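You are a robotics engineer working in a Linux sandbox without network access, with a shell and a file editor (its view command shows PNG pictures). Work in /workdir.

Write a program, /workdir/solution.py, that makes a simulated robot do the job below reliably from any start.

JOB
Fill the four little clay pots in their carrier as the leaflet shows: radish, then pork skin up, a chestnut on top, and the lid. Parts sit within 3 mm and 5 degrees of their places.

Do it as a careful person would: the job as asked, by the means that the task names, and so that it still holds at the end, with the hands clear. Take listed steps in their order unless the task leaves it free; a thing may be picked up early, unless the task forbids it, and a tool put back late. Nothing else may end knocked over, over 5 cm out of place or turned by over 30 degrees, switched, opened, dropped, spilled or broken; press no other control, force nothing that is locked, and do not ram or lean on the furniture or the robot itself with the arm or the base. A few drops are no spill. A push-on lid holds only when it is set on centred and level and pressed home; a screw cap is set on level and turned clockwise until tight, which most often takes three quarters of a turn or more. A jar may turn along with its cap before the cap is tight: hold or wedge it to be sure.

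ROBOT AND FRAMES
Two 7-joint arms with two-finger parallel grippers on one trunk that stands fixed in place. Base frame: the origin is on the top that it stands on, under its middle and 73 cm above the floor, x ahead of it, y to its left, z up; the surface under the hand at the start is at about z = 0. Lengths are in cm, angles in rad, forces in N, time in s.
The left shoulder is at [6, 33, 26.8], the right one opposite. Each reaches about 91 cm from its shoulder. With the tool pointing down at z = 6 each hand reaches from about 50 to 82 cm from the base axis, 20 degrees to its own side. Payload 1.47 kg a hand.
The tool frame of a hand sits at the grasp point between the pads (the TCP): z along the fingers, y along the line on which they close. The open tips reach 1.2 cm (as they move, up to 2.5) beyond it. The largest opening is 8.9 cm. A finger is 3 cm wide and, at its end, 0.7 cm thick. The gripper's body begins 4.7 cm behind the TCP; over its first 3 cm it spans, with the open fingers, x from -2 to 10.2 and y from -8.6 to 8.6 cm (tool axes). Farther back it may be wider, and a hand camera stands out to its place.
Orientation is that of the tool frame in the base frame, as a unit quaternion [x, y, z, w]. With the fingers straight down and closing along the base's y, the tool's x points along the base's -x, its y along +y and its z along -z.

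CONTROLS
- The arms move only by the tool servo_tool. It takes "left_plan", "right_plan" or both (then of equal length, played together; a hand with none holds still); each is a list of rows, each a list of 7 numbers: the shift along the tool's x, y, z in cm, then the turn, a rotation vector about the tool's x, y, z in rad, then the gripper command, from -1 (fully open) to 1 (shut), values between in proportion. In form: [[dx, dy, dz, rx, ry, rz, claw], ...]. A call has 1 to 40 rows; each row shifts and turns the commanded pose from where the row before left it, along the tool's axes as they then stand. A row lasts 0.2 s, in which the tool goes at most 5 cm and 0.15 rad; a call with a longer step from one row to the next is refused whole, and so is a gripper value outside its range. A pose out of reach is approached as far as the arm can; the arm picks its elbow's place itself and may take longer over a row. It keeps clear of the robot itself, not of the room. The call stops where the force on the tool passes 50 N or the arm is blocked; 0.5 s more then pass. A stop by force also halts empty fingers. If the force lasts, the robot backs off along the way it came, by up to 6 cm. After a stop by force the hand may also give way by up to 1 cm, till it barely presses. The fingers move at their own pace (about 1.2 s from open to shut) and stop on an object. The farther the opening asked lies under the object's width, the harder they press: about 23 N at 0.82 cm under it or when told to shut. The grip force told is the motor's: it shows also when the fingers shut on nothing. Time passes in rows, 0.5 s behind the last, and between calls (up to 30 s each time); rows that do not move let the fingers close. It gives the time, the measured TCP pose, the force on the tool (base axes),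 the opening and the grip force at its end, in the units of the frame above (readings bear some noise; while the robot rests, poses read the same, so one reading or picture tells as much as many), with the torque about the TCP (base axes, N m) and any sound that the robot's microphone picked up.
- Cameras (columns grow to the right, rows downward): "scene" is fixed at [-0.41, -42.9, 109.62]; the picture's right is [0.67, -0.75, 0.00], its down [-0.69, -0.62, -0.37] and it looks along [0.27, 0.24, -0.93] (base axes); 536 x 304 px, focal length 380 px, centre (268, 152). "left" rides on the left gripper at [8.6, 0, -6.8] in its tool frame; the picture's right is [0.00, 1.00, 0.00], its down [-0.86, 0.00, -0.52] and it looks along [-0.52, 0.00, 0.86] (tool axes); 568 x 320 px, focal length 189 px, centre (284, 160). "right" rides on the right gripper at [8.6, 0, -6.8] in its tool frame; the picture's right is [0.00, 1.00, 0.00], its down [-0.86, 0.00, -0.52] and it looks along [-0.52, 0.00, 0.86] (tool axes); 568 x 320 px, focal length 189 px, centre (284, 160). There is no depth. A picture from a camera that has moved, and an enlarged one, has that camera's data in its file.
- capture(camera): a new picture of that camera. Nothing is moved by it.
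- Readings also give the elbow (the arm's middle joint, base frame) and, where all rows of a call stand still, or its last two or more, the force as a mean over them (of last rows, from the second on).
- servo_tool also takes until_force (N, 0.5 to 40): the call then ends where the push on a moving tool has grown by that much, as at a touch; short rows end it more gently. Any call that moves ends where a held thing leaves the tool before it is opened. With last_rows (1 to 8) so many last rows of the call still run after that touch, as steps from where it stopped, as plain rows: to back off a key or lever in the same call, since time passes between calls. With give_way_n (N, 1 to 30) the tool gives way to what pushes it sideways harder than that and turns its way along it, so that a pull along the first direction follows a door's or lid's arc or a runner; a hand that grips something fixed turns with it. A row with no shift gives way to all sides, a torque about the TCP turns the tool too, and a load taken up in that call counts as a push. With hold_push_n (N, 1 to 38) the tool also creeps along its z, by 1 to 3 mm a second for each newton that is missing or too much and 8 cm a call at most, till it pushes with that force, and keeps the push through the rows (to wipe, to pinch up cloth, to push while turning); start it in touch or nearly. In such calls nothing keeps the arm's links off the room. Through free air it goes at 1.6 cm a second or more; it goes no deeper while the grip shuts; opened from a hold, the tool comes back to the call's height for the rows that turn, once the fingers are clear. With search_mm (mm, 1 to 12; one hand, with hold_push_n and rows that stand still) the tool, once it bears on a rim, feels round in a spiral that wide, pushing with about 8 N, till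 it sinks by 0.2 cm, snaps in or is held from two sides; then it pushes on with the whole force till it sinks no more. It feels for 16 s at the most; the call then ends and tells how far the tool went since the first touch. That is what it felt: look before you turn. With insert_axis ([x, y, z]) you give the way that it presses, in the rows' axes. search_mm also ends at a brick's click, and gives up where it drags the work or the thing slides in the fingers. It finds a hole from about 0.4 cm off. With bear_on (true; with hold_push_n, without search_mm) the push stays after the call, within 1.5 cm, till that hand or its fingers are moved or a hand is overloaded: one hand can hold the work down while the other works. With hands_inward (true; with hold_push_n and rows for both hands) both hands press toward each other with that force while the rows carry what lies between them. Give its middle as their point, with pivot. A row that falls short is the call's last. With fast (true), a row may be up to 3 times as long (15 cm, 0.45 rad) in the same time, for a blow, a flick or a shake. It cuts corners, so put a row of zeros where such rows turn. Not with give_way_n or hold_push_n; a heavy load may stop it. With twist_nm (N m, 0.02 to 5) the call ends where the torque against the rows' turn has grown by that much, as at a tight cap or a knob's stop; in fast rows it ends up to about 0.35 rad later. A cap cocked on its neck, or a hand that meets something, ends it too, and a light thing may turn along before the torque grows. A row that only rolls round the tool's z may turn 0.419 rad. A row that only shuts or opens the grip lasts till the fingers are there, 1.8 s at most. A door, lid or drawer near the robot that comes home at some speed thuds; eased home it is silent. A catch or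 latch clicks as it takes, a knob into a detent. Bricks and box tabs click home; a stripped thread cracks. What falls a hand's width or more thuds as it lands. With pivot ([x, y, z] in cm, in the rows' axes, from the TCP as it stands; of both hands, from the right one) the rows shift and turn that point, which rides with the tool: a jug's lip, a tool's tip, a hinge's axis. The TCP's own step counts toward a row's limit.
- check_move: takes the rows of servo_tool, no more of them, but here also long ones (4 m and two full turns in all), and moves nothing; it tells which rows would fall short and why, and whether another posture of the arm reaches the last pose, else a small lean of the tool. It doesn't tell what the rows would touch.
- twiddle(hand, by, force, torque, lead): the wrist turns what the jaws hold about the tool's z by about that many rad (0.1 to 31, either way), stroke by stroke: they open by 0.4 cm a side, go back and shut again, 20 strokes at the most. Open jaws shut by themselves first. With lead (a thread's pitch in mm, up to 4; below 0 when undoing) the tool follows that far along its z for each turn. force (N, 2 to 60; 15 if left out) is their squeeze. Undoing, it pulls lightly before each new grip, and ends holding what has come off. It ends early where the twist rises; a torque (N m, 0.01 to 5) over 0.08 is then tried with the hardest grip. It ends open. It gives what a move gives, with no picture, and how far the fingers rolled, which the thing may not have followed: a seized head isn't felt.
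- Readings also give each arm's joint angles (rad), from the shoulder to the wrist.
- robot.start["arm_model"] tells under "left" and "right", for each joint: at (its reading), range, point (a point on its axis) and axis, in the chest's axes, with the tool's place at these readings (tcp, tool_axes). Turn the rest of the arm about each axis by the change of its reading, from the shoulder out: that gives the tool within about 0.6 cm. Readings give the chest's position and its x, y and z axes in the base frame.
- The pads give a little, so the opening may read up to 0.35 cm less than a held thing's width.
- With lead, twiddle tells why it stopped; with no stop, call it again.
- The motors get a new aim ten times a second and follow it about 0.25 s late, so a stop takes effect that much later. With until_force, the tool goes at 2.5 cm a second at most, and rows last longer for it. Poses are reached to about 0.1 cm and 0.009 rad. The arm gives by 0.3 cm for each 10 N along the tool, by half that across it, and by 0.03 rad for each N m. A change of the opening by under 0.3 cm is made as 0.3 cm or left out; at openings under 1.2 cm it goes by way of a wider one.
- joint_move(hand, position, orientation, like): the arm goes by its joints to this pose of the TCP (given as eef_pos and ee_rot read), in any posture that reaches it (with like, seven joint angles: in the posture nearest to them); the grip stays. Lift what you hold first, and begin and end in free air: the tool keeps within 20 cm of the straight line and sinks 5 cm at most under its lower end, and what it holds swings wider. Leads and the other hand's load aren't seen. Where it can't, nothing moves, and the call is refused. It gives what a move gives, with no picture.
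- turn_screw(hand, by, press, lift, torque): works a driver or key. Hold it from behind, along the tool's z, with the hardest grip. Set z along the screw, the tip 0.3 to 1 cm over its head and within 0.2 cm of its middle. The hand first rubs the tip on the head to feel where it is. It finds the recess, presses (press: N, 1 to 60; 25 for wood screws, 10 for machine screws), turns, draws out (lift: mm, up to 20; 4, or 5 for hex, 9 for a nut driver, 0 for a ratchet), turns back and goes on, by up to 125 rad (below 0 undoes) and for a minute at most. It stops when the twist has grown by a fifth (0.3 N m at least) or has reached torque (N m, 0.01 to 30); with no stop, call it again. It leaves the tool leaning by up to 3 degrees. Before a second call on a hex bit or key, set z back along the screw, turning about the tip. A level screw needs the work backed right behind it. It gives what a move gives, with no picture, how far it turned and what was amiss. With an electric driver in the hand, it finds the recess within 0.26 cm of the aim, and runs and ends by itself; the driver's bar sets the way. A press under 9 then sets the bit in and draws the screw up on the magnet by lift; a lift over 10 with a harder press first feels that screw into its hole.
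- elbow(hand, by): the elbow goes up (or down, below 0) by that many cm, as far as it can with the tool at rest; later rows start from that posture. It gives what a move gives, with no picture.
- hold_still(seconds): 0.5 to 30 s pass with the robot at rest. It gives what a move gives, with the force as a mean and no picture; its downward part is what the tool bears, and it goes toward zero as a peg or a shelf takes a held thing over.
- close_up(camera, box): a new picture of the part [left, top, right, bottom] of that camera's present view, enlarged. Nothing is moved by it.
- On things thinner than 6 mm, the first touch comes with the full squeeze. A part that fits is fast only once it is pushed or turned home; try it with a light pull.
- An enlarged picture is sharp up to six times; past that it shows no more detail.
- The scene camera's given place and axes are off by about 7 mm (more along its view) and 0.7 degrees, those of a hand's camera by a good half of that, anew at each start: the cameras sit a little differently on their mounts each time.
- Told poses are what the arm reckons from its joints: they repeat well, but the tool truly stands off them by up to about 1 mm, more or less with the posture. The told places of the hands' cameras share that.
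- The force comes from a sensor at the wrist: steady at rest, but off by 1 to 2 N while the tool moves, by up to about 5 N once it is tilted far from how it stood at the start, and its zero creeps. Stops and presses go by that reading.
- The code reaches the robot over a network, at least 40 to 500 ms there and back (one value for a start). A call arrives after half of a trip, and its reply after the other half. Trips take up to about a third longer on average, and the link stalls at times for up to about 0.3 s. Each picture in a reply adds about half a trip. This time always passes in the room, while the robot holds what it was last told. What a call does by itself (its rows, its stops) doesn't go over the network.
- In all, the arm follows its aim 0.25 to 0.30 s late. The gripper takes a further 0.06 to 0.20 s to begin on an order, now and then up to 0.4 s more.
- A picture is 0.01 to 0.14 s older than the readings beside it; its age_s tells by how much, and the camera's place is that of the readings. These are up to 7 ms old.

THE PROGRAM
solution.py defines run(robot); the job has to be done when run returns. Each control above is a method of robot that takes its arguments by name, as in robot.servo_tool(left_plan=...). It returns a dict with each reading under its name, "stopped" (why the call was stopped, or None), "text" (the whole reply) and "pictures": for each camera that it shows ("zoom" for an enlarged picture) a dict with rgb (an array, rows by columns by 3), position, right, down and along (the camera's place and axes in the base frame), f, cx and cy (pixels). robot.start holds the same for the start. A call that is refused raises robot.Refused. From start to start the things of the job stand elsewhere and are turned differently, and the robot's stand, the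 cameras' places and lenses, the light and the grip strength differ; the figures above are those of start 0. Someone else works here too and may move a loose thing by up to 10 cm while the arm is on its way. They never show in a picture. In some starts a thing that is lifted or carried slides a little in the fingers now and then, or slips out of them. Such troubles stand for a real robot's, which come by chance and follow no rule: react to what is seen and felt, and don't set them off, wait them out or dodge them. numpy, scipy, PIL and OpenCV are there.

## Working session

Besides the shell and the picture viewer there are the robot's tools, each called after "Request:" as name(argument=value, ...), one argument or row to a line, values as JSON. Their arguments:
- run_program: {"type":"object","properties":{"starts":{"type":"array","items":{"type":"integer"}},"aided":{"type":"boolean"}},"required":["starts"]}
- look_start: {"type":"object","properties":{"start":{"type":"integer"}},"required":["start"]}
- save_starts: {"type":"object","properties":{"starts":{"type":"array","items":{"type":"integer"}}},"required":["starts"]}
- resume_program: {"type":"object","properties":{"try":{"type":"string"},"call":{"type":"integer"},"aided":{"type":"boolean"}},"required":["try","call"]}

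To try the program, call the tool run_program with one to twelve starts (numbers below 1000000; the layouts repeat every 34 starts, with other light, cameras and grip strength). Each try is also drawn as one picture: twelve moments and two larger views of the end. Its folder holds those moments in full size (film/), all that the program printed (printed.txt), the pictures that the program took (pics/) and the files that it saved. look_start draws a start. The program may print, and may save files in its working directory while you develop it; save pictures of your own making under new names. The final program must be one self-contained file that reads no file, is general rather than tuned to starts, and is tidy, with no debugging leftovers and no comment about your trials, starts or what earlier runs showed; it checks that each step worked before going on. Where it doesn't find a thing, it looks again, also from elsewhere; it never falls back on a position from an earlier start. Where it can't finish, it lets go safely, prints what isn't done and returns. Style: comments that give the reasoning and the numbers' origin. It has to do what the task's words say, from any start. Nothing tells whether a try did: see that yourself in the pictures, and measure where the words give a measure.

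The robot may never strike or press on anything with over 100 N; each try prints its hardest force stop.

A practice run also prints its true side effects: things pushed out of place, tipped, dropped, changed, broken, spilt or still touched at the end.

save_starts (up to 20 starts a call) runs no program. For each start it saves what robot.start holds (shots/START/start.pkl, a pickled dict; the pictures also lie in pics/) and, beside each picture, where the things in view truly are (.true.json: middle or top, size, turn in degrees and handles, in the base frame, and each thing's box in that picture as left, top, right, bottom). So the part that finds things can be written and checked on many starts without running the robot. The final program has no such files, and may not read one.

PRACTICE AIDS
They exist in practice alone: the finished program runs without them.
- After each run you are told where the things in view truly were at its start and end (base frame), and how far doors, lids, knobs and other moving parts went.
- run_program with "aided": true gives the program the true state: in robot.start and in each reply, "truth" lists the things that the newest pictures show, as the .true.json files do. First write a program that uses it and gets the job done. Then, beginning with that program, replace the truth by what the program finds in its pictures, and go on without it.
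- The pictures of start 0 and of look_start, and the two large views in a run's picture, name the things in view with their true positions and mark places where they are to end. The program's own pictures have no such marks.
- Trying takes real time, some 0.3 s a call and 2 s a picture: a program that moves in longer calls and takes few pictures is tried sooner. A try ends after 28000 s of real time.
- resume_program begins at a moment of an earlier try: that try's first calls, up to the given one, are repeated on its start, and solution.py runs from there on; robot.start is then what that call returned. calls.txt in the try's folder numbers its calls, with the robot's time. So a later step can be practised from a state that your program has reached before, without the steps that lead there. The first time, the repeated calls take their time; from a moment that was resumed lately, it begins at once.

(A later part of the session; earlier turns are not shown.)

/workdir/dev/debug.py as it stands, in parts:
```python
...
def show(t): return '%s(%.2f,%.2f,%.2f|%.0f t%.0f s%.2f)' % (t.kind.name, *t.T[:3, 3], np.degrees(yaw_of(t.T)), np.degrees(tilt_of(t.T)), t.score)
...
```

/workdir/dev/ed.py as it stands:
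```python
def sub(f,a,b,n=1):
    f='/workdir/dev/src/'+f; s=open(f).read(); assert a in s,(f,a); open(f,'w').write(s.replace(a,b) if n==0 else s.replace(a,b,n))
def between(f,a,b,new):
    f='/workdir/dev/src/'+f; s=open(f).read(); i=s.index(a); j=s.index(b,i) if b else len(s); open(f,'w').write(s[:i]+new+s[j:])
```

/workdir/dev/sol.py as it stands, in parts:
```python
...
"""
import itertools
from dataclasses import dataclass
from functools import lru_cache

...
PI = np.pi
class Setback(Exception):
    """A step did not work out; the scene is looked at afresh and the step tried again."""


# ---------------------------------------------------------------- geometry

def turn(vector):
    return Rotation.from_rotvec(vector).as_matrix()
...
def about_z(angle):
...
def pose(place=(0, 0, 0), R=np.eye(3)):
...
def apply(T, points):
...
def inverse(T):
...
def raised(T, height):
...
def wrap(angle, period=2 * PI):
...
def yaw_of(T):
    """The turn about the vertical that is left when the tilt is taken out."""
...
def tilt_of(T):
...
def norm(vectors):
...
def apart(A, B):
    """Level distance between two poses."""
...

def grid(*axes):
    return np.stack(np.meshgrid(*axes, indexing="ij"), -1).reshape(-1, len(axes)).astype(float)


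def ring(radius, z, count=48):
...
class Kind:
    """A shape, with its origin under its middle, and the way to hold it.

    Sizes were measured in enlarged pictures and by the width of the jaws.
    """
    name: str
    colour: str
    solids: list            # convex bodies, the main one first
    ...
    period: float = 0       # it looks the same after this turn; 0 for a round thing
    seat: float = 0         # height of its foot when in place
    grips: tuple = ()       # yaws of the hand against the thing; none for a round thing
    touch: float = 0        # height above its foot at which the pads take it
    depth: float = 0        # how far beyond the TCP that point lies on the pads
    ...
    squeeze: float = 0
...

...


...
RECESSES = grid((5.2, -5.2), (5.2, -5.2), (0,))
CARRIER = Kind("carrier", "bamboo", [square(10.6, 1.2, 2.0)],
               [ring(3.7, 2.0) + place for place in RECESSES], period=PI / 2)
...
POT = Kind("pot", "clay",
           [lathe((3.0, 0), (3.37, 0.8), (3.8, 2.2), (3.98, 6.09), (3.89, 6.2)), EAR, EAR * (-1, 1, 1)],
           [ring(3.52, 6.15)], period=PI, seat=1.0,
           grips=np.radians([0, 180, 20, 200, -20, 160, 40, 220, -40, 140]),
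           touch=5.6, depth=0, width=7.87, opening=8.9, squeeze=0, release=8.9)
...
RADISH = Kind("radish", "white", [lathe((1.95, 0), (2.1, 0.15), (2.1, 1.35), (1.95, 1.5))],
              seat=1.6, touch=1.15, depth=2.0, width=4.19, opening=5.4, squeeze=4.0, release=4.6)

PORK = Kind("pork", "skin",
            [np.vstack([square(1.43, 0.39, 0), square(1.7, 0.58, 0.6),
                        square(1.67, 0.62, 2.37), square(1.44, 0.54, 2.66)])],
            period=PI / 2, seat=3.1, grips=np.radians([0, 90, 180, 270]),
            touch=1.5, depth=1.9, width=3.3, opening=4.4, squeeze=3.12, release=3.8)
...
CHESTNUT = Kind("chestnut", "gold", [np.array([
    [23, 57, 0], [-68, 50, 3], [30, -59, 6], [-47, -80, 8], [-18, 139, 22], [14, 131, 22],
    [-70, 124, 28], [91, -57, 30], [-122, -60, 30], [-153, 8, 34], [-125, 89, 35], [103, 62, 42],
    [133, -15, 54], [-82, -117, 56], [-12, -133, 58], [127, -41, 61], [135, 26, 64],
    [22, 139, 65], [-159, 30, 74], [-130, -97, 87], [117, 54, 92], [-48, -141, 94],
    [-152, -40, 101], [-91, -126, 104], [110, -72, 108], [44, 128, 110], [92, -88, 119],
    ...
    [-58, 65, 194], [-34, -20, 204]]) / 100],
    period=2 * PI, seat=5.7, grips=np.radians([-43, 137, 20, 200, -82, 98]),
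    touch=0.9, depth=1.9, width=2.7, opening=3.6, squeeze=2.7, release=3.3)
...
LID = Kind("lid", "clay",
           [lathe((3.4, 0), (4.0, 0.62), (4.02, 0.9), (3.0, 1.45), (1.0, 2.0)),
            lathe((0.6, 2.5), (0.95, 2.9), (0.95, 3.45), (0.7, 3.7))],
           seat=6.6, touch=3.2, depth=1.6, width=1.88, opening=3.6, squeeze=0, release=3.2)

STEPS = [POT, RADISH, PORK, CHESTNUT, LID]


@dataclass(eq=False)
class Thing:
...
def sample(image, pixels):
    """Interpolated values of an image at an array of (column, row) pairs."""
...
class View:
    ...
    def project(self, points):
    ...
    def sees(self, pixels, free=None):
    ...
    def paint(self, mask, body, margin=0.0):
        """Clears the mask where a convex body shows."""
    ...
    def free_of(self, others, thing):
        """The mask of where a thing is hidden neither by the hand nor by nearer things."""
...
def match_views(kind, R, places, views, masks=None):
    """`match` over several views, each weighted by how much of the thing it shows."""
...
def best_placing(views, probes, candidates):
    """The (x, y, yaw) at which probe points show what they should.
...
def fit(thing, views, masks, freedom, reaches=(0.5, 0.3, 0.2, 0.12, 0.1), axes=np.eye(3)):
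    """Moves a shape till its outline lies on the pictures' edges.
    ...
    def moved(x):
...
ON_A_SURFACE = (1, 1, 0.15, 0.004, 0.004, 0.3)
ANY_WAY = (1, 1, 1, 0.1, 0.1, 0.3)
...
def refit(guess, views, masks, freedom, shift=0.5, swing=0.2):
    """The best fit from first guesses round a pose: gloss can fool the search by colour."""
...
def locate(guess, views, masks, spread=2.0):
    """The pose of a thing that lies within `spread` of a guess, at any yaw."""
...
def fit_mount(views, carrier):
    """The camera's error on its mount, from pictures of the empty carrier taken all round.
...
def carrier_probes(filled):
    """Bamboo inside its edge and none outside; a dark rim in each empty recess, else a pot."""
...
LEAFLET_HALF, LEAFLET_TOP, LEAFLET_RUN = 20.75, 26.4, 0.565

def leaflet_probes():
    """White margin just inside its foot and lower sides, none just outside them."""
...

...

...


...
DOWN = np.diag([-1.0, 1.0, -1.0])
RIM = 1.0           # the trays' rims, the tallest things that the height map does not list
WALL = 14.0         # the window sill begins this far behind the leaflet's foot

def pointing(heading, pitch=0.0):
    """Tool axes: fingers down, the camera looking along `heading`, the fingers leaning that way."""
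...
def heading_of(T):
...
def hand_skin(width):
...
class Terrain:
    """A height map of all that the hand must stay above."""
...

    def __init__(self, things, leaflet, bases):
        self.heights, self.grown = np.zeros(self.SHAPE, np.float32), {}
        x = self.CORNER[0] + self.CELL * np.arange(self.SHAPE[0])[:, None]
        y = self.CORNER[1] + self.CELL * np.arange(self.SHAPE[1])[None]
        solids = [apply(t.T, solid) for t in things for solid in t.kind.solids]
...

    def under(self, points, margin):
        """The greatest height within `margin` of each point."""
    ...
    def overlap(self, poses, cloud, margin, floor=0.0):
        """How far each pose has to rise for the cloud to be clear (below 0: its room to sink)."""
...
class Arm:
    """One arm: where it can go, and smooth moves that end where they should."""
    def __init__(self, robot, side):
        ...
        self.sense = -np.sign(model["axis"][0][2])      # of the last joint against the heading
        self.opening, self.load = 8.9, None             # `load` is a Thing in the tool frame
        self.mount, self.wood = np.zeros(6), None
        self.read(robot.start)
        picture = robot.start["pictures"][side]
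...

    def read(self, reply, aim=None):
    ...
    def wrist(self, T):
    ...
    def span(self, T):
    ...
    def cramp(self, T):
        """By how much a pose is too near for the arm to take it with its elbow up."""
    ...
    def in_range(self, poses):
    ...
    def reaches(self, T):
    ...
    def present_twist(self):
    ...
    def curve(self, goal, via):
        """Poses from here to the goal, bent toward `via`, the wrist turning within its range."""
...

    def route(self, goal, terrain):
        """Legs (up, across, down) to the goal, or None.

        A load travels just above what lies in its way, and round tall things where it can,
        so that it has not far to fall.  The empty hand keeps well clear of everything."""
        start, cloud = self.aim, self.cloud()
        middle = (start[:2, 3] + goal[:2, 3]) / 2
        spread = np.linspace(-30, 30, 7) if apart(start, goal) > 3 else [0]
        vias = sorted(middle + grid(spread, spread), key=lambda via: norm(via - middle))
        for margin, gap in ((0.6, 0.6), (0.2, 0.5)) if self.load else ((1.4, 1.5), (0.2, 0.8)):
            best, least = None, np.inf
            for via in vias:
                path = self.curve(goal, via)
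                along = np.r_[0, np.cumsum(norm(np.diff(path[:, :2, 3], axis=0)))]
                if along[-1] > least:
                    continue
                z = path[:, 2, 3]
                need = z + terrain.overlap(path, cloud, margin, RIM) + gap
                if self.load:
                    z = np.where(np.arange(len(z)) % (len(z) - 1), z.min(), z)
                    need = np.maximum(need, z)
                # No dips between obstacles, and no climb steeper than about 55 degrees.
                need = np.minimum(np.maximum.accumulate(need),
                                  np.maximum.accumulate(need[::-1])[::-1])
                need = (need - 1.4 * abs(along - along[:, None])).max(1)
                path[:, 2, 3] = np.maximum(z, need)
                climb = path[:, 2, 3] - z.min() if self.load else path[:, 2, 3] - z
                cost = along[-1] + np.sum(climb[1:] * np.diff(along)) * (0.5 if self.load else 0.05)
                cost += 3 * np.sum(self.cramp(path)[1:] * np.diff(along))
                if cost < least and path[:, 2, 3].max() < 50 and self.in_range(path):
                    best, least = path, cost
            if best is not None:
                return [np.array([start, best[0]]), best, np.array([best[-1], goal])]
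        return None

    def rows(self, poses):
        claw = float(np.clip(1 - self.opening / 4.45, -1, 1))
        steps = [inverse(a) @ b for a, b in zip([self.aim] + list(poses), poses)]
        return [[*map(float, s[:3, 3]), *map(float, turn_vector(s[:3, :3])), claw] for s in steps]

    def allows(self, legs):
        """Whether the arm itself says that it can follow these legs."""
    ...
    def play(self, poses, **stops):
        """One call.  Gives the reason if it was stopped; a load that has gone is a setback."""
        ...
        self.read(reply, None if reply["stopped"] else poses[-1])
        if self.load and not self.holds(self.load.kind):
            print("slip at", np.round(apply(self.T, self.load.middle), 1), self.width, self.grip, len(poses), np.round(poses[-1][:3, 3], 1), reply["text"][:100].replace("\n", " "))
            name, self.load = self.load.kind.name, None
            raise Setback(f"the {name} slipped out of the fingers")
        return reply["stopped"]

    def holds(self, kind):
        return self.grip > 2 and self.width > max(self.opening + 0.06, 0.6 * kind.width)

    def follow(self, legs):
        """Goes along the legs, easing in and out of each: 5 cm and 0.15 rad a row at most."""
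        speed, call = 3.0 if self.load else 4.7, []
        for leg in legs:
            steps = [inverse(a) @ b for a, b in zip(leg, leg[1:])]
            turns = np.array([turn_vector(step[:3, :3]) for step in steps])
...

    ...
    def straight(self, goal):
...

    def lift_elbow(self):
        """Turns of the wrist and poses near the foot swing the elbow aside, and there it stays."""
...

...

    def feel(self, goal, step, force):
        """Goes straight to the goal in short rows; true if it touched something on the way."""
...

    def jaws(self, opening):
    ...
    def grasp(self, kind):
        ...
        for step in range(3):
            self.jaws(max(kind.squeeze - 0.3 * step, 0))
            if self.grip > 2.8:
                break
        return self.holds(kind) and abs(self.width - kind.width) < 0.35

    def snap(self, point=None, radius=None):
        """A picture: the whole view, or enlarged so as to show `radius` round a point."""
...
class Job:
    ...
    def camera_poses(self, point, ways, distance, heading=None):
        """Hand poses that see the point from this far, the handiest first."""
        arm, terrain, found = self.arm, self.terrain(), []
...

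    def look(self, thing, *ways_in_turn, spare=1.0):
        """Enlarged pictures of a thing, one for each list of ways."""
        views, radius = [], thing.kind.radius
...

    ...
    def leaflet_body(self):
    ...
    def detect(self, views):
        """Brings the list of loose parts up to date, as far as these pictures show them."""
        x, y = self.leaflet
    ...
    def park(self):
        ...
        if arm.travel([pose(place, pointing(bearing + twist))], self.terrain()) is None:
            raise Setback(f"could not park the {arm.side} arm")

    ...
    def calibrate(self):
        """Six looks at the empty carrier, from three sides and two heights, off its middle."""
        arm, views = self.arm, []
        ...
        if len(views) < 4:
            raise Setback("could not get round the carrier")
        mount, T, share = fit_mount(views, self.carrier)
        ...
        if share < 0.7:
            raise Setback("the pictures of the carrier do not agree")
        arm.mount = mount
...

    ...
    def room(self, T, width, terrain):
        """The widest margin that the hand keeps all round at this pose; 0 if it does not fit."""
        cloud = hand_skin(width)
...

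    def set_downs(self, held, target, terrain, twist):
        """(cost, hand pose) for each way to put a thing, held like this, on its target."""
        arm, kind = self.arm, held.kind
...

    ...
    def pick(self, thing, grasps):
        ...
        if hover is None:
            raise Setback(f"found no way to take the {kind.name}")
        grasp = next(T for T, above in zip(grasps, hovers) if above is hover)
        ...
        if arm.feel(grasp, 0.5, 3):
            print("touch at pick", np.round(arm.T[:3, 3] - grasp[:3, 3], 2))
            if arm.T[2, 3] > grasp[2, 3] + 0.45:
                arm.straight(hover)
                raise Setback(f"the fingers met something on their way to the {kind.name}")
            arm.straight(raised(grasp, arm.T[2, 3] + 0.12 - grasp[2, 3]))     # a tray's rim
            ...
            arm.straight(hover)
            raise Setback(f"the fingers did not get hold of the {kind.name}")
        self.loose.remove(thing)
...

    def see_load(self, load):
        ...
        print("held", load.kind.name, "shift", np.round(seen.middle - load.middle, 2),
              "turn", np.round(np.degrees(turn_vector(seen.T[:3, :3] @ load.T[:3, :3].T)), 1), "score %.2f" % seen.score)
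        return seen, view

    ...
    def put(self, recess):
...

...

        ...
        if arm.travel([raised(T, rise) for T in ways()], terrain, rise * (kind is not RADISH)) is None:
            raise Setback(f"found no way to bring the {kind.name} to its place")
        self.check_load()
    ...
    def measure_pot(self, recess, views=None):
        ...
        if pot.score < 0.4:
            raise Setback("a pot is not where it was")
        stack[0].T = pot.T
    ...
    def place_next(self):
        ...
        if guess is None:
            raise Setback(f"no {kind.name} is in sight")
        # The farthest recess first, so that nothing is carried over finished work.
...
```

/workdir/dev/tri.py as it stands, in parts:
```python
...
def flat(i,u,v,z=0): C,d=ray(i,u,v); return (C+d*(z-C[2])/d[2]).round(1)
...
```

```bash
cd /workdir; cp -r dev/src dev/src_v22; cat > /tmp/e1.py <<'E'
from ed import *
# ---- shapes
sub('a_shapes.py','''    """A step did not work out; the scene is looked at afresh and the step tried again."""
''','''    """A step did not work out; the scene is looked at afresh and the step tried again."""


class OutOfReach(Setback):
    """This arm has no way to do the step; the other one may."""
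''')
sub('a_shapes.py','''    seat: float = 0         # height of its foot when in place
''','''    seat: float = 0         # height of its foot when in place
    sure: float = 0.7       # its outline scores 0.07 or more above this; look-alikes stay below
''')
sub('a_shapes.py','period=2 * PI, seat=5.7,','period=2 * PI, seat=5.7, sure=0.72,')
sub('a_shapes.py','seat=6.6, touch','seat=6.6, sure=0.63, touch')
sub('a_shapes.py','period=PI / 2, seat=3.1,','period=PI / 2, seat=3.1, sure=0.68,')
sub('a_shapes.py','seat=1.6, touch','seat=1.6, sure=0.67, touch')
# ---- motion
between('c_motion.py','    def __init__(self, things, leaflet, bases):','        x = self.CORNER','''    def __init__(self, things, leaflet, bases):
        self.heights, self.grown = np.zeros(self.SHAPE, np.float32), {}
        self.mouths = [t.T[:2, 3] for t in things if t.kind is POT]
''')
sub('c_motion.py','''        self.opening, self.load = 8.9, None             # `load` is a Thing in the tool frame
        self.mount, self.wood = np.zeros(6), None
''','''        self.opening = 8.9
        self.load = None            # what it holds, in the tool frame
        self.lost = None            # what has just slipped out, where it was at that moment
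        self.mount = np.zeros(6)    # its camera's error in place and turn
        self.wood = None            # the top's colour as its camera shows it
        self.saw_carrier = None     # where it found the carrier while it measured `mount`
''')
between('c_motion.py','    def route(self','    def rows(self','''    def route(self, goal, terrain):
        """Legs (up, across, down) to the goal, or None.

        A load travels just above what lies in its way, and round tall things where it can,
        so that it has not far to fall.  The empty hand keeps well clear of everything."""
        start, cloud = self.aim, self.cloud()
        middle = (start[:2, 3] + goal[:2, 3]) / 2
        spread = np.linspace(-36, 36, 9) if apart(start, goal) > 3 else [0]
        vias = sorted(middle + grid(spread, spread), key=lambda via: norm(via - middle))
        for margin, gap in ((0.8, 0.8), (0.2, 0.7)) if self.load else ((1.4, 1.5), (0.2, 0.8)):
            best, least = None, np.inf
            for via in vias:
                path = self.curve(goal, via)
                along = np.r_[0, np.cumsum(norm(np.diff(path[:, :2, 3], axis=0)))]
                if along[-1] > least:
                    continue
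                z = path[:, 2, 3].copy()
                need = z + terrain.overlap(path, cloud, margin, RIM) + gap
                if self.load:
                    z[1:-1] = z.min()
                    need = np.maximum(need, z)
                # No dips between obstacles.  The arm cuts corners by up to a row's length,
                # so each climb ends 3 cm early, and none is steeper than 45 degrees.
                need = np.minimum(np.maximum.accumulate(need),
                                  np.maximum.accumulate(need[::-1])[::-1])
                need = (need - np.maximum(abs(along - along[:, None]) - 3, 0)).max(1)
                path[:, 2, 3] = np.maximum(z, need)
                toll = 1 + 3 * self.cramp(path) + (path[:, 2, 3] - z) * (0.4 if self.load else 0.05)
                if self.load:
                    toll += self.hazard(path, terrain)
                cost = np.sum(toll[1:] * np.diff(along))
                if cost < least and path[:, 2, 3].max() < 50 and self.in_range(path):
                    best, least = path, cost
            if best is not None:
                return [np.array([start, best[0]]), best, np.array([best[-1], goal])]
        return None

    def hazard(self, path, terrain):
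        """A load is kept from over other pots, and from other people's things at both sides."""
        places = (path @ self.load.T)[:, :2, 3]
        ends = places[[0, -1]]
        toll = np.maximum(abs(places[:, 1] - ends[:, 1].mean()) - np.ptp(ends[:, 1]) / 2 - 6, 0)
        for mouth in terrain.mouths:
            if norm(ends - mouth).min() > 3:
                toll += 4 * (norm(places - mouth) < 5.5)
        return toll

''')
between('c_motion.py','        if self.load and not self.holds','    def follow(self','''        if self.load and not self.holds(self.load.kind):
            print("slip at", np.round(apply(self.T, self.load.middle), 1), self.width, self.grip, reply["stopped"])  # DBG
            self.lost, self.load = self.carried(), None
            raise Setback(f"the {self.lost.kind.name} slipped out of the fingers")
        return reply["stopped"]

    def holds(self, kind):
        # The motor also tells a force when the fingers are shut on nothing.
        return self.grip > 1.5 and self.width > 0.6 * kind.width

    def carried(self):
        return Thing(self.load.kind, self.T @ self.load.T, self.load.score)

''')
between('c_motion.py','    def lift_elbow(self','    def feel(self','''    def back_off(self, goal):
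        """Goes straight toward the goal, as far as the arm can."""
        try:
            self.straight(goal)
        except Setback as setback:
            print("Held up:", setback)

    def lift_elbow(self):
        """Turns of the wrist and poses near the foot swing the elbow aside, and there it stays."""
        forward = about_z(self.bearing(self.wrist(self.T) + self.shoulder))
        if abs((self.elbow - self.shoulder) @ forward[:, 1]) > 11 and self.span(self.T) > 15:
            self.read(self.robot.elbow(hand=self.side, by=40), self.aim)

    def travel(self, ways, terrain):
        """A way is a list of poses.  Goes to the beginning of the first way that the arm
        can follow to its end, and gives that way, or None."""
        if not self.load:
            self.lift_elbow()
        for way in ways[:8]:
            legs = self.route(way[0], terrain)
            if legs and self.allows(legs + [np.array([T]) for T in way[1:]]):
                self.follow(legs)
                return way
        return None

''')
sub('c_motion.py','''            self.jaws(max(kind.squeeze - 0.3 * step, 0))
            if self.grip > 2.8:
                break
        return self.holds(kind) and abs(self.width - kind.width) < 0.35''','''            self.jaws(max(kind.squeeze - 0.3 * step, 0))
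            if self.grip > 2.8:
                break
        return self.holds(kind) and abs(self.width - kind.width) < 0.35''')
E
PYTHONPATH=dev python3 /tmp/e1.py
cat > dev/src/d_job.py <<'E'


# ---------------------------------------------------------------- the job

# Ways to look at a thing: (pitch of the hand, angle of the line of sight from the fingers' axis).
# The fingers hide what lies beyond 0.6, and the picture ends at -0.16.
FROM_ABOVE = [(-0.3, 0.33), (0, 0.25), (0.3, 0.25)]
ASLANT = [(0, 0.54), (0.3, 0.45), (-0.3, 0.58)]
HEADINGS = np.arange(24) * PI / 12

# Where an arm looks for parts: ahead of the carrier's middle, and out to the arm's own side.
LOOKOUTS = [(10, 20), (-7, 30), (8, 42), (-12, 10), (14, 0), (-10, -12), (8, -25)]

# The job allows 0.3 and 5 degrees; the pictures measure to about 0.08 and 1 degree.
SHIFT_LIMIT, TURN_LIMIT = 0.2, np.radians(3.3)


class Job:
    def __init__(self, robot):
        self.robot = robot
        self.arms = {side: Arm(robot, side) for side in ("left", "right")}
        self.arm = self.arms["right"]
        self.carrier = None
        self.leaflet = None                     # the middle of its foot
        self.loose = []                         # the parts that are not in place
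        self.stacks = [[] for _ in RECESSES]    # those that are, from the pot up
        self.unchecked = []                     # recesses whose top part has to be looked at
        self.measured = set()                   # (side, recess) where that arm knows the pot
        self.corrections = Counter()            # by (kind, recess)
        self.duds = []                          # loose parts with which nothing could be done
        self.mishaps = []                       # parts as they were last seen before going astray
        self.lead = None                        # the one of those that is being looked for
        self.origin = None                      # the hand's pose when it took its load
        self.swap_arms = False

    # ---- what is where

    def things(self):
        placed = list(itertools.chain(*self.stacks))
        return [self.carrier] * bool(self.carrier) + placed + self.loose

    def terrain(self, without=()):
        # Till the leaflet has been found, the hands only go back, away from it.
        leaflet = (90, 0) if self.leaflet is None else self.leaflet
        return Terrain([t for t in self.things() if t not in without], leaflet,
                       [arm.shoulder for arm in self.arms.values()] + [(0, 0)])

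    def masks(self, views, thing):
        others = self.things() + ([self.arm.carried()] if self.arm.load else [])
        return [view.free_of(others, thing) for view in views]

    def surface(self, places, views):
        """Height of what a thing would lie on at these places: top, tray, carrier or recess."""
        around = np.zeros(len(places))
        for view in views:
            pixels = view.project(places[:, None] * (1, 1, 0) + ring(2.7, TRAY, 8))
            around = np.maximum(around, sample(view.colours["tray"], pixels).mean(1))
        local = apply(inverse(self.carrier.T), places)[:, :2]
        sunk = norm(local[:, None] - RECESSES[:, :2]).min(1) < 2.0
        return np.where(abs(local).max(1) < 10.6, 2.0 - sunk, TRAY * (around > 0.35))

    def target(self, kind, recess):
        """Where a part belongs.  A pot has 0.27 of play in its recess: the lid has to follow
        it, and the food goes halfway, so that it is central to both."""
        T = self.carrier.T @ pose(RECESSES[recess])
        if kind is not POT:
            T[:2, 3] += (self.stacks[recess][0].T - T)[:2, 3] * (1 if kind is LID else 0.5)
        T[2, 3] = kind.seat
        return T

    def waiting(self, kind):
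        """The recesses where this kind of part comes next."""
        return [i for i, stack in enumerate(self.stacks) if len(stack) == STEPS.index(kind)]

    def next_kind(self):
        return next((kind for kind in STEPS if self.waiting(kind)), None)

    def astray(self, thing):
        """Whether a part lies where one of its kind may have fallen."""
        return any(m.kind is thing.kind and apart(m.T, thing.T) < 18 for m in self.mishaps)

    # ---- looking

    def camera_poses(self, point, ways, distance, headings=None):
        """Hand poses that see the point from this far, the handiest first."""
        arm, terrain, cloud, found = self.arm, self.terrain(), hand_skin(8.9), []
        if headings is None:
            headings = np.r_[heading_of(arm.aim), HEADINGS]
        for (rank, (pitch, angle)), heading in itertools.product(enumerate(ways), headings):
            R = pointing(heading, pitch)
            sight = np.array([-np.sin(angle), 0, np.cos(angle)])
            for back in (0, 3, 6, 10):
                T = pose(point - R @ (arm.eye[:3, 3] + (distance + back) * sight), R)
                if arm.reaches(T) and not arm.cramp(T) and terrain.overlap(T, cloud, 1.4, RIM) < -1.5:
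                    line = point - np.arange(5, distance)[:, None] * (R @ sight)
                    hidden = (terrain.under(line, 0.2) > line[:, 2]).any()
                    swing = abs(arm.twist(T) - arm.present_twist())
                    found.append((swing + 2 * rank + back / 3 + 3 * hidden, T))
                    break
        return cheapest_first(found)

    def view_from(self, poses, point=None, radius=None):
        """A list of one picture, from the first of these poses that works; else an empty one."""
        if self.arm.travel([[T] for T in poses], self.terrain()) is None:
            return []
        if self.arm.opening < 8.9:
            self.arm.jaws(8.9)
        return [self.arm.snap(point, radius)]

    def look(self, thing, *ways_in_turn, spare=1.0):
        """Enlarged pictures of a thing, one for each list of ways."""
        kind, views = thing.kind, []
        for ways in ways_in_turn:
            views += self.view_from(self.camera_poses(thing.middle, ways, 13 + kind.radius),
                                    thing.middle, norm(kind.points - kind.middle).max() + spare)
        if not views:
            raise OutOfReach(f"found no way to look at the {kind.name}")
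        return views

    def wide_view(self, point, distance=38):
        ways = [(-0.3, 0.4), (0, 0.4), (0.3, 0.4)]
        return self.view_from(self.camera_poses(np.r_[point[:2], 0], ways, distance))

    def fit_carrier(self, views):
        masks = self.masks(views, self.carrier)
        return fit(self.carrier, views, masks, ON_A_SURFACE, (0.6, 0.4, 0.3))

    def carrier_stays(self, views):
        seen, old = self.fit_carrier(views), self.carrier.T
        print("stays", show(seen), "moved %.2f %.1f" % (apart(seen.T, old), np.degrees(wrap(yaw_of(seen.T) - yaw_of(old)))))  # DBG
        return seen.score > 0.4 and apart(seen.T, old) < 0.4 \
            and abs(wrap(yaw_of(seen.T) - yaw_of(old))) < 0.035

    def spot_carrier(self, views, centre, yaw):
        """Searches these pictures for the carrier, within 25 cm and 45 degrees of a guess."""
        probes = carrier_probes([bool(stack) for stack in self.stacks])
        far, near = np.arange(-25, 25, 0.7), np.arange(-1, 1.1, 0.25)
        wide = grid(centre[0] + far[abs(far) < 16], centre[1] + far, yaw + np.arange(-6, 7) * 0.12)
        (x, y, yaw), _ = best_placing(views, probes, wide)
        (x, y, yaw), value = best_placing(views, probes, grid(x + near, y + near, yaw + near / 10))
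        print("carrier", np.round([x, y, np.degrees(yaw), value], 2))  # DBG
        if value > 0.6:
            self.move_carrier(pose((x, y, 0), about_z(yaw)))
            self.move_carrier(self.fit_carrier(views).T)
        return value > 0.6

    def check_carrier(self):
        """Makes sure where the carrier is, and measures it anew if it has been moved."""
        old, views = self.carrier.T, []
        for aside in (0, 12, -12):
            views += self.wide_view(old[:2, 3] + (0, aside))
            if views and self.carrier_stays(views):
                return
            if views and self.spot_carrier(views, old[:2, 3], yaw_of(old)):
                self.detect(views)
                self.move_carrier(self.fit_carrier(self.look(self.carrier, FROM_ABOVE, ASLANT)).T)
                self.measured.clear()
                return
        raise Setback("the carrier is not in sight")

    def move_carrier(self, T):
        """What stands in the carrier moves with it."""
        T = pose(T[:3, 3] * (1, 1, 0), about_z(yaw_of(T)))
        for thing in itertools.chain(*self.stacks):
            thing.T = T @ inverse(self.carrier.T) @ thing.T
        self.carrier = Thing(CARRIER, T)

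    def spot_leaflet(self, views):
        x, y = self.carrier.T[:2, 3]
        near = grid(np.arange(x + 8, x + 40, 0.4), np.arange(y - 25, y + 25, 0.5), (0,))
        (x, y, _), value = best_placing(views, leaflet_probes(), near)
        print("leaflet", np.round([x, y, value], 2))  # DBG
        if value > 0.9:
            self.leaflet = (x, y)
        return value > 0.9

    def detect(self, views):
        """Brings the list of loose parts up to date, as far as these pictures show them."""
        if not views:
            return
        x, y = self.leaflet
        places = grid(np.arange(-8, x + WALL, 0.5), np.arange(y - 65, y + 60, 0.5), (0,))
        places = places[(places[:, 0] < x - 1) | (abs(places[:, 1] - y) > LEAFLET_HALF + 1)]
        masks = [view.free.copy() for view in views]
        for view, free in zip(views, masks):
            view.paint(free, leaflet_body(x, y), 0.2)
            for thing in itertools.chain(*self.stacks):
                view.paint(free, apply(thing.T, thing.kind.points), 0.2)
        found = []
        for kind in STEPS:
            if all(len(stack) > STEPS.index(kind) for stack in self.stacks):
                continue
            hint = np.zeros(len(places), bool)
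            for view, free in zip(views, masks):
                pixels = view.project(places + kind.middle + (0, 0, TRAY))
                hint |= view.sees(pixels, free) & (sample(view.colours[kind.colour], pixels) > 0.6)
            spots = places[hint]
            if len(spots) == 0:
                continue
            spots[:, 2] = self.surface(spots, views)
            R = about_z(yaw_of(self.carrier.T))
            values, _ = match_views(kind, R, spots, views, masks)
            while values.max() > 0.4:
                k = values.argmax()
                found.append(Thing(kind, pose(spots[k], R), values[k]))
                values[norm(spots - spots[k]) < 1.5 * kind.radius] = 0
        kept = []
        for old in self.loose:
            clear = [np.minimum(a, b) for a, b in zip(masks, self.masks(views, old))]
            shown = match_views(old.kind, old.T[:3, :3], old.T[None, :3, 3], views, clear)[1][0]
            if shown < 0.7 or any(t.kind is old.kind and apart(t.T, old.T) < 1 for t in found):
                kept.append(old)
        # Big parts explain their pixels first: a bit of a lid looks much like pork.
        self.loose = []
        pots = [stack[0] for stack in self.stacks if stack]
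        for thing in sorted(kept + found, key=lambda t: -t.score - 0.1 * t.kind.radius - 0.2 * (t in kept)):
            if any(apart(thing.T, t.T) < 0.75 * (thing.kind.radius + t.kind.radius)
                   for t in self.loose + pots):
                continue
            value, _ = match_views(thing.kind, thing.T[:3, :3], thing.T[None, :3, 3], views, masks)
            if thing in kept or value[0] > 0.4:
                self.loose.append(thing)
                for view, free in zip(views, masks):
                    view.paint(free, apply(thing.T, thing.kind.points), 0.3)

    def lookouts(self):
        side = np.sign(self.arm.shoulder[1])
        return self.carrier.T[:2, 3] + np.array(LOOKOUTS) * (1, side)

    # ---- getting ready

    def park(self):
        """The arm swings out to its own side, its upper arm upright, clear of the other's work."""
        arm = self.arm
        twist, ways = np.clip(arm.present_twist(), 1, 2 * PI - 1), []
        for bearing, out in ((1.35, 36), (1.2, 30), (0.9, 30)):
            bearing *= np.sign(arm.shoulder[1])
            place = arm.shoulder * (1, 1, 0) + about_z(bearing) @ (out, 0, 32)
            ways += [[pose(place, pointing(bearing + t))] for t in (twist, PI)]
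        if arm.travel(ways, self.terrain()) is None:
            raise Setback(f"could not park the {arm.side} arm")

    def take_arm(self, side):
        old, new = self.arm, self.arms[side]
        if new is not old:
            self.park()
            self.arm = new
            # Each arm reckons its place up to 1 mm off, so each goes by its own measurement.
            if old.saw_carrier is not None and new.saw_carrier is not None:
                bias = new.saw_carrier - old.saw_carrier
                self.move_carrier(pose(bias * (norm(bias) < 0.3)) @ self.carrier.T)

    def find_station(self):
        """The hands go up and back, where nothing stands, and the left one looks ahead."""
        for arm in (self.arms["right"], self.arms["left"]):
            x, y, _ = arm.aim[:3, 3]
            arm.back_off(pose((min(x, 38), y, 33), arm.aim[:3, :3]))
        self.take_arm("left")
        views = []
        for y in (-5, -17, 10):
            self.arm.wood = None
            views += self.view_from(self.camera_poses(np.array([30, y, 0]), [(-0.2, 0.4)], 42, (0.1, 0.5)))
            # Of the carrier's four equal turns, the leaflet's has the ears running left to right.
            if views and self.spot_carrier(views, (30, y), -PI / 2) and self.spot_leaflet(views):
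                return self.detect(views)
        raise Setback("the carrier and the leaflet are not in sight")

    def calibrate(self):
        """Six looks at the empty carrier, from three sides and two heights, off its middle."""
        arm, views = self.arm, []
        if arm.wood is None:
            self.detect(self.wide_view(self.carrier.T[:2, 3] + (0, -10)))
        centre = self.carrier.T[:3, 3] + (0, 0, 2)
        stations = [(1.3, 30, 0.5, 8), (3.1, 30, 0.35, -8), (4.9, 30, 0.5, 7),
                    (4.9, 22, 0.4, -5), (3.1, 22, 0.45, 5), (1.3, 22, 0.4, -5)]
        for twist, distance, angle, aside in stations[::1 if arm.present_twist() < PI else -1]:
            heading = arm.bearing(centre) + twist
            point = centre + about_z(heading) @ (0, aside, 0)
            poses = self.camera_poses(point, [(0, angle)], distance, heading + np.array([0, 0.5, -0.5]))
            views += self.view_from(poses, centre, 10)
        if len(views) < 4:
            raise Setback("could not get round the carrier")
        mount, T, share = fit_mount(views, self.carrier)
        print("mount", arm.side, np.round(mount, 4), np.round(T[:2, 3], 2), np.degrees(yaw_of(T)), share)  # DBG
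        if share < 0.85:
            self.check_carrier()
            raise Setback("the pictures of the carrier do not agree")
        arm.mount, arm.saw_carrier = mount, T[:3, 3]
        self.move_carrier(T)
        self.detect([view for spot in self.lookouts()[:2] for view in self.wide_view(spot, 40)])

    # ---- taking a part

    def promise(self, thing):
        """Other people's things can look like a part, but lie far out, and not on a tray."""
        likely = self.astray(thing) or (abs(thing.T[2, 3] - TRAY) < 0.25) == (thing.kind in FOOD)
        failures = sum(d.kind is thing.kind and apart(d.T, thing.T) < 1.5 for d in self.duds)
        return thing.score - 0.004 * apart(thing.T, self.carrier.T) + 0.5 * likely - 0.4 * failures

    def choose(self, kind):
        """Of as many likely parts as are still needed, the nearest."""
        found = sorted((t for t in self.loose if t.kind is kind), key=self.promise, reverse=True)
        found = [t for t in found[:len(self.waiting(kind))]
                 if self.promise(t) > min(0.8, self.promise(found[0]) - 0.01)]
        return min(found, key=lambda t: apart(t.T, (self.lead or self.carrier).T), default=None)

    def find_part(self, kind):
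        """A loose part of this kind as it lies now; looks all round if none is likely."""
        if self.lead:
            self.detect(self.wide_view(self.lead.middle, 28))
        guess, centre = self.choose(kind), self.carrier.T[:2, 3]
        views = self.wide_view(centre if guess is None else (centre + guess.T[:2, 3]) / 2, 34)
        if not (views and self.carrier_stays(views)):
            self.check_carrier()
        self.detect(views)
        for spot in self.lookouts():
            guess = self.choose(kind)
            if guess and self.promise(guess) > 0.8:
                break
            self.detect(self.wide_view(spot, 30))
        if guess is None:
            raise OutOfReach(f"no {kind.name} is in sight")
        return guess

    def examine(self, guess):
        """The exact pose of a loose part, and the close pictures that show it."""
        kind = guess.kind
        views = self.look(guess, FROM_ABOVE, ASLANT, spare=2.2 if kind is CHESTNUT else 1)
        thing = locate(guess, views, self.masks(views, guess))
        print("examine", show(guess), show(thing))  # DBG
        self.loose.remove(guess)
        if thing.score < kind.sure:
            self.duds.append(guess)
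            raise Setback(f"the {kind.name} is not where it seemed to be")
        floor = self.surface(thing.T[None, :3, 3], views)[0]
        if abs(thing.T[2, 3] - floor) < 0.25:
            thing.T[2, 3] = floor
        self.loose.append(thing)
        return thing, views

    def room(self, T, width, terrain):
        """The widest margin that the hand keeps all round at this pose; 0 if it does not fit."""
        if not self.arm.reaches(T):
            return 0
        return next((m for m in (1.4, 0.6, 0.2) if terrain.overlap(T, hand_skin(width), m) < 0), 0)

    def set_downs(self, held, target, terrain, twist):
        """(cost, hand pose) for each way to put a thing, held like this, on its target."""
        arm, kind, found = self.arm, held.kind, []
        if kind.period:
            turns = np.arange(0, 2 * PI - 0.1, kind.period)
        else:
            headings = np.r_[HEADINGS, arm.bearing(target[:3, 3]) + twist]
            turns = headings - heading_of(inverse(held.T)) - yaw_of(target)
        for angle in turns:
            T = target @ pose(R=about_z(angle)) @ inverse(held.T)
            room = self.room(T, kind.release, terrain)
            if room:
                found.append((0.5 * abs(arm.twist(T) - twist) + 0.3 / room + 0.9 * arm.cramp(T), T))
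        return found

    def grasps(self, thing, recess, views):
        """Hand poses for taking a thing such that it can be put in its place, the best first."""
        arm, kind, found = self.arm, thing.kind, []
        stack, target = self.stacks[recess], self.target(kind, recess)
        terrain = self.terrain([thing] + stack * (apart(thing.T, target) < 1.5))
        at_target = self.terrain([thing] + stack)
        # Food goes into the pot with the fingers upright; pots and lids allow a lean.
        for pitch in (0,) if kind in FOOD else (0, 0.3, -0.3, 0.55, -0.55):
            for heading in kind.grips if len(kind.grips) else HEADINGS:
                R = pointing(heading, pitch)
                hold = pose((0, 0, kind.touch) - kind.depth * R[:, 2], R)
                T = thing.T @ hold
                room = self.room(T, kind.opening, terrain)
                ways = room and self.set_downs(Thing(kind, inverse(hold)), target, at_target, arm.twist(T))
                if not ways:
                    continue
                cost = 0.3 * abs(arm.twist(T) - arm.present_twist()) + 0.3 / room \
                    + 6 * abs(pitch) + 0.9 * arm.cramp(T) + min(cost for cost, _ in ways)
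                if kind is POT:
                    cost += abs(wrap(heading, PI))
                if kind is CHESTNUT:    # the tips go below the tray's rim: best along the tray
                    corners = apply(T, grid((-2, 2), (-3.3, 3.3), (2,)))
                    cost -= 3 * np.mean([sample(v.colours["tray"], v.project(corners)) for v in views])
                found.append((cost, T))
            if len(found) >= 4 and min(cost for cost, _ in found) < 2.5:
                break
        return cheapest_first(found)

    def pick(self, thing, grasps):
        arm, kind = self.arm, thing.kind
        rise = pose(thing.T[:3, 2] * (kind.height - kind.touch + kind.depth + 3.3))
        arm.opening = kind.opening
        way = arm.travel([[rise @ T, T] for T in grasps], self.terrain())
        if way is None:
            raise OutOfReach(f"found no way to take the {kind.name}")
        hover, grasp = way
        if abs(arm.width - kind.opening) > 0.3:
            arm.jaws(kind.opening)
        if arm.feel(grasp, 0.5, 3):
            short = arm.T[2, 3] - grasp[2, 3]
            print("touch at pick", np.round(arm.T[:3, 3] - grasp[:3, 3], 2))  # DBG
            if short > 0.45:
                arm.back_off(hover)
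                raise Setback(f"the fingers met something on their way to the {kind.name}")
            arm.straight(raised(grasp, short + 0.12))       # a rim: the grip is a little higher
        taken = arm.grasp(kind)
        print("gripped", kind.name, arm.width, arm.grip, "at", np.round(arm.T[:3, 3], 2))  # DBG
        load = Thing(kind, inverse(arm.T) @ thing.T, thing.score)
        across = apply(load.T, kind.solids[0])[:, 1]
        load.T[1, 3] -= (across.min() + across.max()) / 2       # the jaws centre it
        if not (taken and self.sees_load(load)):
            arm.jaws(kind.opening)
            arm.back_off(hover)
            raise Setback(f"the fingers did not get hold of the {kind.name}")
        self.loose.remove(thing)
        arm.load, self.origin, self.lead = load, arm.aim, None

    def sees_load(self, load):
        """Whether the part sits between the pads as it should."""
        arm = self.arm
        guess = Thing(load.kind, arm.T @ load.T)
        view = arm.snap(guess.middle, 4.5 if load.kind in FOOD else 6)
        seen = fit(guess, [view], [view.free], (0.5, 0.03, 0.5, 0.01, 0.15, 0.05),
                   (0.3, 0.2, 0.12, 0.1), arm.T[:3, :3])
        print("held", load.kind.name, np.round((seen.middle - guess.middle) @ arm.T[:3, :3], 2), "score %.2f" % seen.score)  # DBG
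        return seen.score > 0.2 and norm(seen.middle - guess.middle) < 0.7

    # ---- setting it down

    def put(self, recess):
        arm, kind = self.arm, self.arm.load.kind
        stack, target = self.stacks[recess], self.target(kind, recess)
        top = max([CARRIER.height] + [t.T[2, 3] + t.kind.height for t in stack])
        ways = []
        for T in cheapest_first(self.set_downs(arm.load, target, self.terrain(stack), arm.present_twist())):
            tips = apply(T, hand_skin(kind.release))[:, 2].min()
            # Round a radish the fingers get only 0.8 into the pot, so it drops the rest, flat.
            end = raised(T, top - 0.55 - tips) if kind is RADISH else T
            ways.append([raised(T, top + 0.85 - kind.seat), end,
                         raised(T, max(top, kind.seat + kind.height) + 1 - tips)])
        way = arm.travel(ways, self.terrain())
        if way is None:
            raise OutOfReach(f"found no way to bring the {kind.name} to its place")
        hover, end, clear = way
        if not self.carrier_stays([arm.snap()]):
            print("HOVER ALARM")  # DBG
        # Food is let go 1 mm up, so as not to shove what it lies on; clay goes on till it bears.
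        touched = arm.feel(raised(end, 0.1), 0.25, 3) if kind in FOOD else arm.feel(raised(end, -0.5), 0.12, 3)
        print("touch", touched, np.round(arm.T[:3, 3] - end[:3, 3], 2))  # DBG
        if arm.T[2, 3] > end[2, 3] + 1.0:
            arm.straight(hover)
            raise Setback(f"the {kind.name} met something on its way down")
        arm.load = None
        stack.append(Thing(kind, target))
        self.unchecked.append(recess)
        arm.jaws(kind.release)
        arm.back_off(clear)

    def put_back(self):
        """Sets the load down where it came from, or, failing that, right below."""
        arm = self.arm
        origin, self.origin = self.origin, None
        if origin is not None and arm.travel([[raised(origin, 2.5), origin]], self.terrain()):
            arm.feel(raised(origin, -0.3), 0.15, 3)
        else:
            foot = apply(arm.T @ arm.load.T, arm.load.kind.points)[:, 2].min()
            arm.feel(raised(arm.aim, -foot - 0.3), 0.2, 3)
        thing, arm.load = arm.carried(), None
        self.loose.append(thing)
        self.mishaps.append(thing)
        arm.jaws(thing.kind.release)

    def after_slip(self):
        """The part may have fallen into its place, or have jolted what was near."""
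        arm = self.arm
        lost, arm.lost = arm.lost, None
        self.mishaps.append(lost)
        self.lead = lost
        for recess, stack in enumerate(self.stacks):
            gap = apart(lost.T, self.target(POT, recess))
            if gap < 5 and recess in self.waiting(lost.kind):
                stack.append(Thing(lost.kind, self.target(lost.kind, recess)))
            if gap < 9 and stack:
                self.unchecked.append(recess)
                self.measured -= {(side, recess) for side in self.arms}
        arm.jaws(lost.kind.release)     # shut fingers could hook a pot's wall
        arm.back_off(raised(arm.aim, 7))

    # ---- checking and correcting

    def measure_pot(self, recess, views):
        old = self.stacks[recess][0]
        pot = fit(old, views, self.masks(views, old), (1, 1, 0.1, 0.004, 0.004, 0.1))
        print("pot", show(old), show(pot))  # DBG
        if pot.score < 0.5:
            self.check_carrier()
            raise Setback("a pot is not where it was")
        old.T = pot.T
        self.measured.add((self.arm.side, recess))

    def look_into(self, recess):
        views = self.look(Thing(POT, raised(self.stacks[recess][0].T, 2)), FROM_ABOVE, spare=0)
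        self.measure_pot(recess, views)
        return views

    def inspect(self, recess):
        """The top part of a stack as it really lies, whether it is seated, and the pictures."""
        guess = self.stacks[recess][-1]
        kind = guess.kind
        if kind in FOOD:
            views = self.look_into(recess)
            thing = refit(guess, views, self.masks(views, guess), (1, 1, 1.5, 0.004, 0.004, 0.3))
            print("raw", show(thing))  # DBG
            # One picture tells the distance badly: go along the line of sight to the known height.
            sight = apply(thing.T, (0, 0, kind.height)) - views[0].camera[:3, 3]
            thing.T[:3, 3] += sight * (kind.seat - thing.T[2, 3]) / sight[2]
        else:
            views = self.look(guess, ASLANT, FROM_ABOVE)
            thing = refit(guess, views, self.masks(views, guess), ANY_WAY)
        level = tilt_of(thing.T) < TURN_LIMIT and abs(thing.T[2, 3] - kind.seat) < 0.25
        return thing, level, views

    def drag(self, thing, target):
        """Open fingers cannot get round radish or pork in the pot, but shut ones can push on
        its top with 4 N and slide it along."""
        arm, kind = self.arm, thing.kind
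        terrain = self.terrain()
        tip = apply(thing.T, (0, 0, kind.height + 2.45))
        poses = [pose(tip, pointing(heading)) for heading in np.r_[heading_of(arm.aim), HEADINGS]]
        poses = [T for T in poses if abs(arm.twist(T) - PI) < PI - 0.6 and not arm.cramp(T)]
        arm.opening = 0
        way = arm.travel([[raised(T, 11.5 - tip[2]), T] for T in poses], terrain)
        if way is None:
            raise OutOfReach(f"found no way to push the {kind.name}")
        hover, contact = way
        arm.jaws(0)
        if not arm.feel(raised(contact, 0.5), 0.5, 3) and arm.feel(raised(contact, -0.4), 0.08, 2):
            start, shift = arm.aim, (target - thing.T)[:3, 3] * (1, 1, 0)
            angle = wrap(yaw_of(target) - yaw_of(thing.T), kind.period) if kind.period else 0
            shares = np.clip(np.arange(-2, 9) / 6, 0, 1)     # at rest first, till the push is there
            arm.play([pose(start[:3, 3] + s * shift, about_z(s * angle) @ start[:3, :3])
                      for s in shares], hold_push_n=4)
        arm.back_off(raised(arm.aim, hover[2, 3] - arm.aim[2, 3]))

    def settle(self, recess):
        """Measures the top part of a stack, and accepts it or corrects it."""
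        stack = self.stacks[recess]
        thing, level, views = self.inspect(recess)
        kind = thing.kind
        if thing.score < kind.sure - 0.1:
            print("missing", show(thing))  # DBG
            self.unchecked.remove(recess)
            self.lead = stack.pop()
            self.mishaps.append(self.lead)
            raise Setback(f"the {kind.name} is not in its place")
        stack[-1] = thing
        target = self.target(kind, recess)
        homes = [self.target(POT, recess), stack[0].T][kind is LID:]
        shift = max(apart(thing.T, home) for home in homes)
        angle = abs(wrap(yaw_of(thing.T) - yaw_of(target), kind.period)) if kind.period else 0
        good = level and shift < SHIFT_LIMIT + 0.1 * (kind is LID) and angle < TURN_LIMIT
        print("placed", show(thing), "shift %.2f yaw %.1f" % (shift, np.degrees(angle)), "" if good else "CORRECT")  # DBG
        if good or self.corrections[kind, recess] >= 4:
            if not good:
                print(f"A {kind.name} stays {shift:.2f} cm and {np.degrees(angle):.1f} degrees off.")
            self.unchecked.remove(recess)
            self.measured.add((self.arm.side, recess))
            return
        self.corrections[kind, recess] += 1
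        if kind in (RADISH, PORK):
            return self.drag(thing, target)
        self.unchecked.remove(recess)
        self.loose.append(stack.pop())
        try:
            self.pick(thing, self.grasps(thing, recess, views))
        except Setback:
            self.loose.remove(thing)
            stack.append(thing)
            self.unchecked.append(recess)
            raise
        self.put(recess)

    # ---- the whole

    def place(self, kind):
        guess = self.find_part(kind)
        # The farthest recess first, so that nothing has to be carried past finished work.
        recess = max(self.waiting(kind), key=lambda i: apart(self.target(kind, i), guess.T))
        if kind is not POT and (self.arm.side, recess) not in self.measured:
            self.look_into(recess)
        thing, views = self.examine(guess)
        try:
            self.pick(thing, self.grasps(thing, recess, views))
        except Setback:
            self.duds.append(thing)
            raise
        self.put(recess)

    def take_arm_for(self, kind):
        """Pots and radish lie to the left, the rest to the right."""
        self.take_arm("left" if (kind in (POT, RADISH)) != self.swap_arms else "right")

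    def step(self):
        """Does the most urgent thing.  False when there is nothing left to do."""
        fresh = [arm for arm in self.arms.values() if arm.saw_carrier is None]
        if self.arm.lost:
            self.after_slip()
        elif self.arm.load:
            self.put_back()
        elif self.leaflet is None:
            self.find_station()
        elif fresh:
            self.take_arm(fresh[0].side)
            self.calibrate()
        elif self.unchecked:
            self.take_arm_for(self.next_kind() if self.lead else self.stacks[self.unchecked[0]][-1].kind)
            self.settle(self.unchecked[0])
        elif self.next_kind():
            print("==", self.next_kind().name, self.robot.n, self.robot.time)  # DBG
            self.take_arm_for(self.next_kind())
            self.place(self.next_kind())
        else:
            return False
        return True

    def progress(self):
        return sum(map(len, self.stacks)) - len(self.unchecked)

    def work(self):
        """Goes on till all is done, or till 14 setbacks have come with no part gained."""
        best, setbacks = 0, 0
        while setbacks < 14:
            try:
                if not self.step():
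                    return
            except (Setback, self.robot.Refused) as setback:
                print("SETBACK", self.robot.n, end=" ")  # DBG
                print("Trying again:", setback)
                setbacks += 1
                self.swap_arms ^= isinstance(setback, OutOfReach)
            if self.progress() > best:
                best, setbacks, self.swap_arms = self.progress(), 0, False

    def leave(self):
        """Sets down what is still held and takes the hand away."""
        for action in (self.put_back, self.put_back, self.park):
            try:
                if self.arm.load or action == self.park:
                    action()
            except (Setback, self.robot.Refused) as setback:
                print("Held up:", setback)

    def report(self):
        for level, kind in enumerate(STEPS):
            missing = sum(len(stack) - (i in self.unchecked) <= level for i, stack in enumerate(self.stacks))
            if missing:
                print(f"Not done: {missing} of the 4 places still lack their {kind.name}.")
        if self.progress() == 4 * len(STEPS):
            print("All four pots are filled and lidded.")
        print("done", [len(s) for s in self.stacks], "time", self.robot.time)  # DBG


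def run(robot):
    job = Job(robot)
    try:
        job.work()
    finally:
        job.leave()
        job.report()
E
cat > /tmp/e2.py <<'E'
from ed import *
sub('a_shapes.py','import itertools\n','import itertools\nfrom collections import Counter\n')
sub('a_shapes.py','STEPS = [POT, RADISH, PORK, CHESTNUT, LID]\n','''STEPS = [POT, RADISH, PORK, CHESTNUT, LID]
FOOD = [RADISH, PORK, CHESTNUT]
TRAY, RIM = 0.48, 1.0       # the heights of the food trays' floors and rims
''')
sub('a_shapes.py','def grid(*axes):','''def cheapest_first(entries):
    return [item for _, item in sorted(entries, key=lambda entry: entry[0])]


def grid(*axes):''')
sub('c_motion.py',"RIM = 1.0           # the trays' rims, the tallest things that the height map does not list\n","")
sub('b_vision.py','def leaflet_probes():','''def leaflet_body(x, y):
    return np.vstack([grid((x + LEAFLET_RUN * z - 0.3,), (y - LEAFLET_HALF, y + LEAFLET_HALF), (z,))
                      for z in (0, LEAFLET_TOP)])


def leaflet_probes():''')
E
PYTHONPATH=dev python3 /tmp/e2.py
cat > dev/build.sh <<'E'
#!/bin/bash
# usage: build.sh [final|dev] [extra]
cd /workdir/dev
cat src/*.py > sol.py
if [ "$1" = final ]; then grep -v '# DBG$' sol.py > ../solution.py; else cat sol.py $2 debug.py > ../solution.py; fi
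python3 -c "import ast;ast.parse(open('../solution.py').read())"
E
dev/build.sh dev; python3 -m pyflakes dev/sol.py 2>&1 | grep -v "undefined name 'show'" | head
```

```text
python3.13: No module named pyflakes
```

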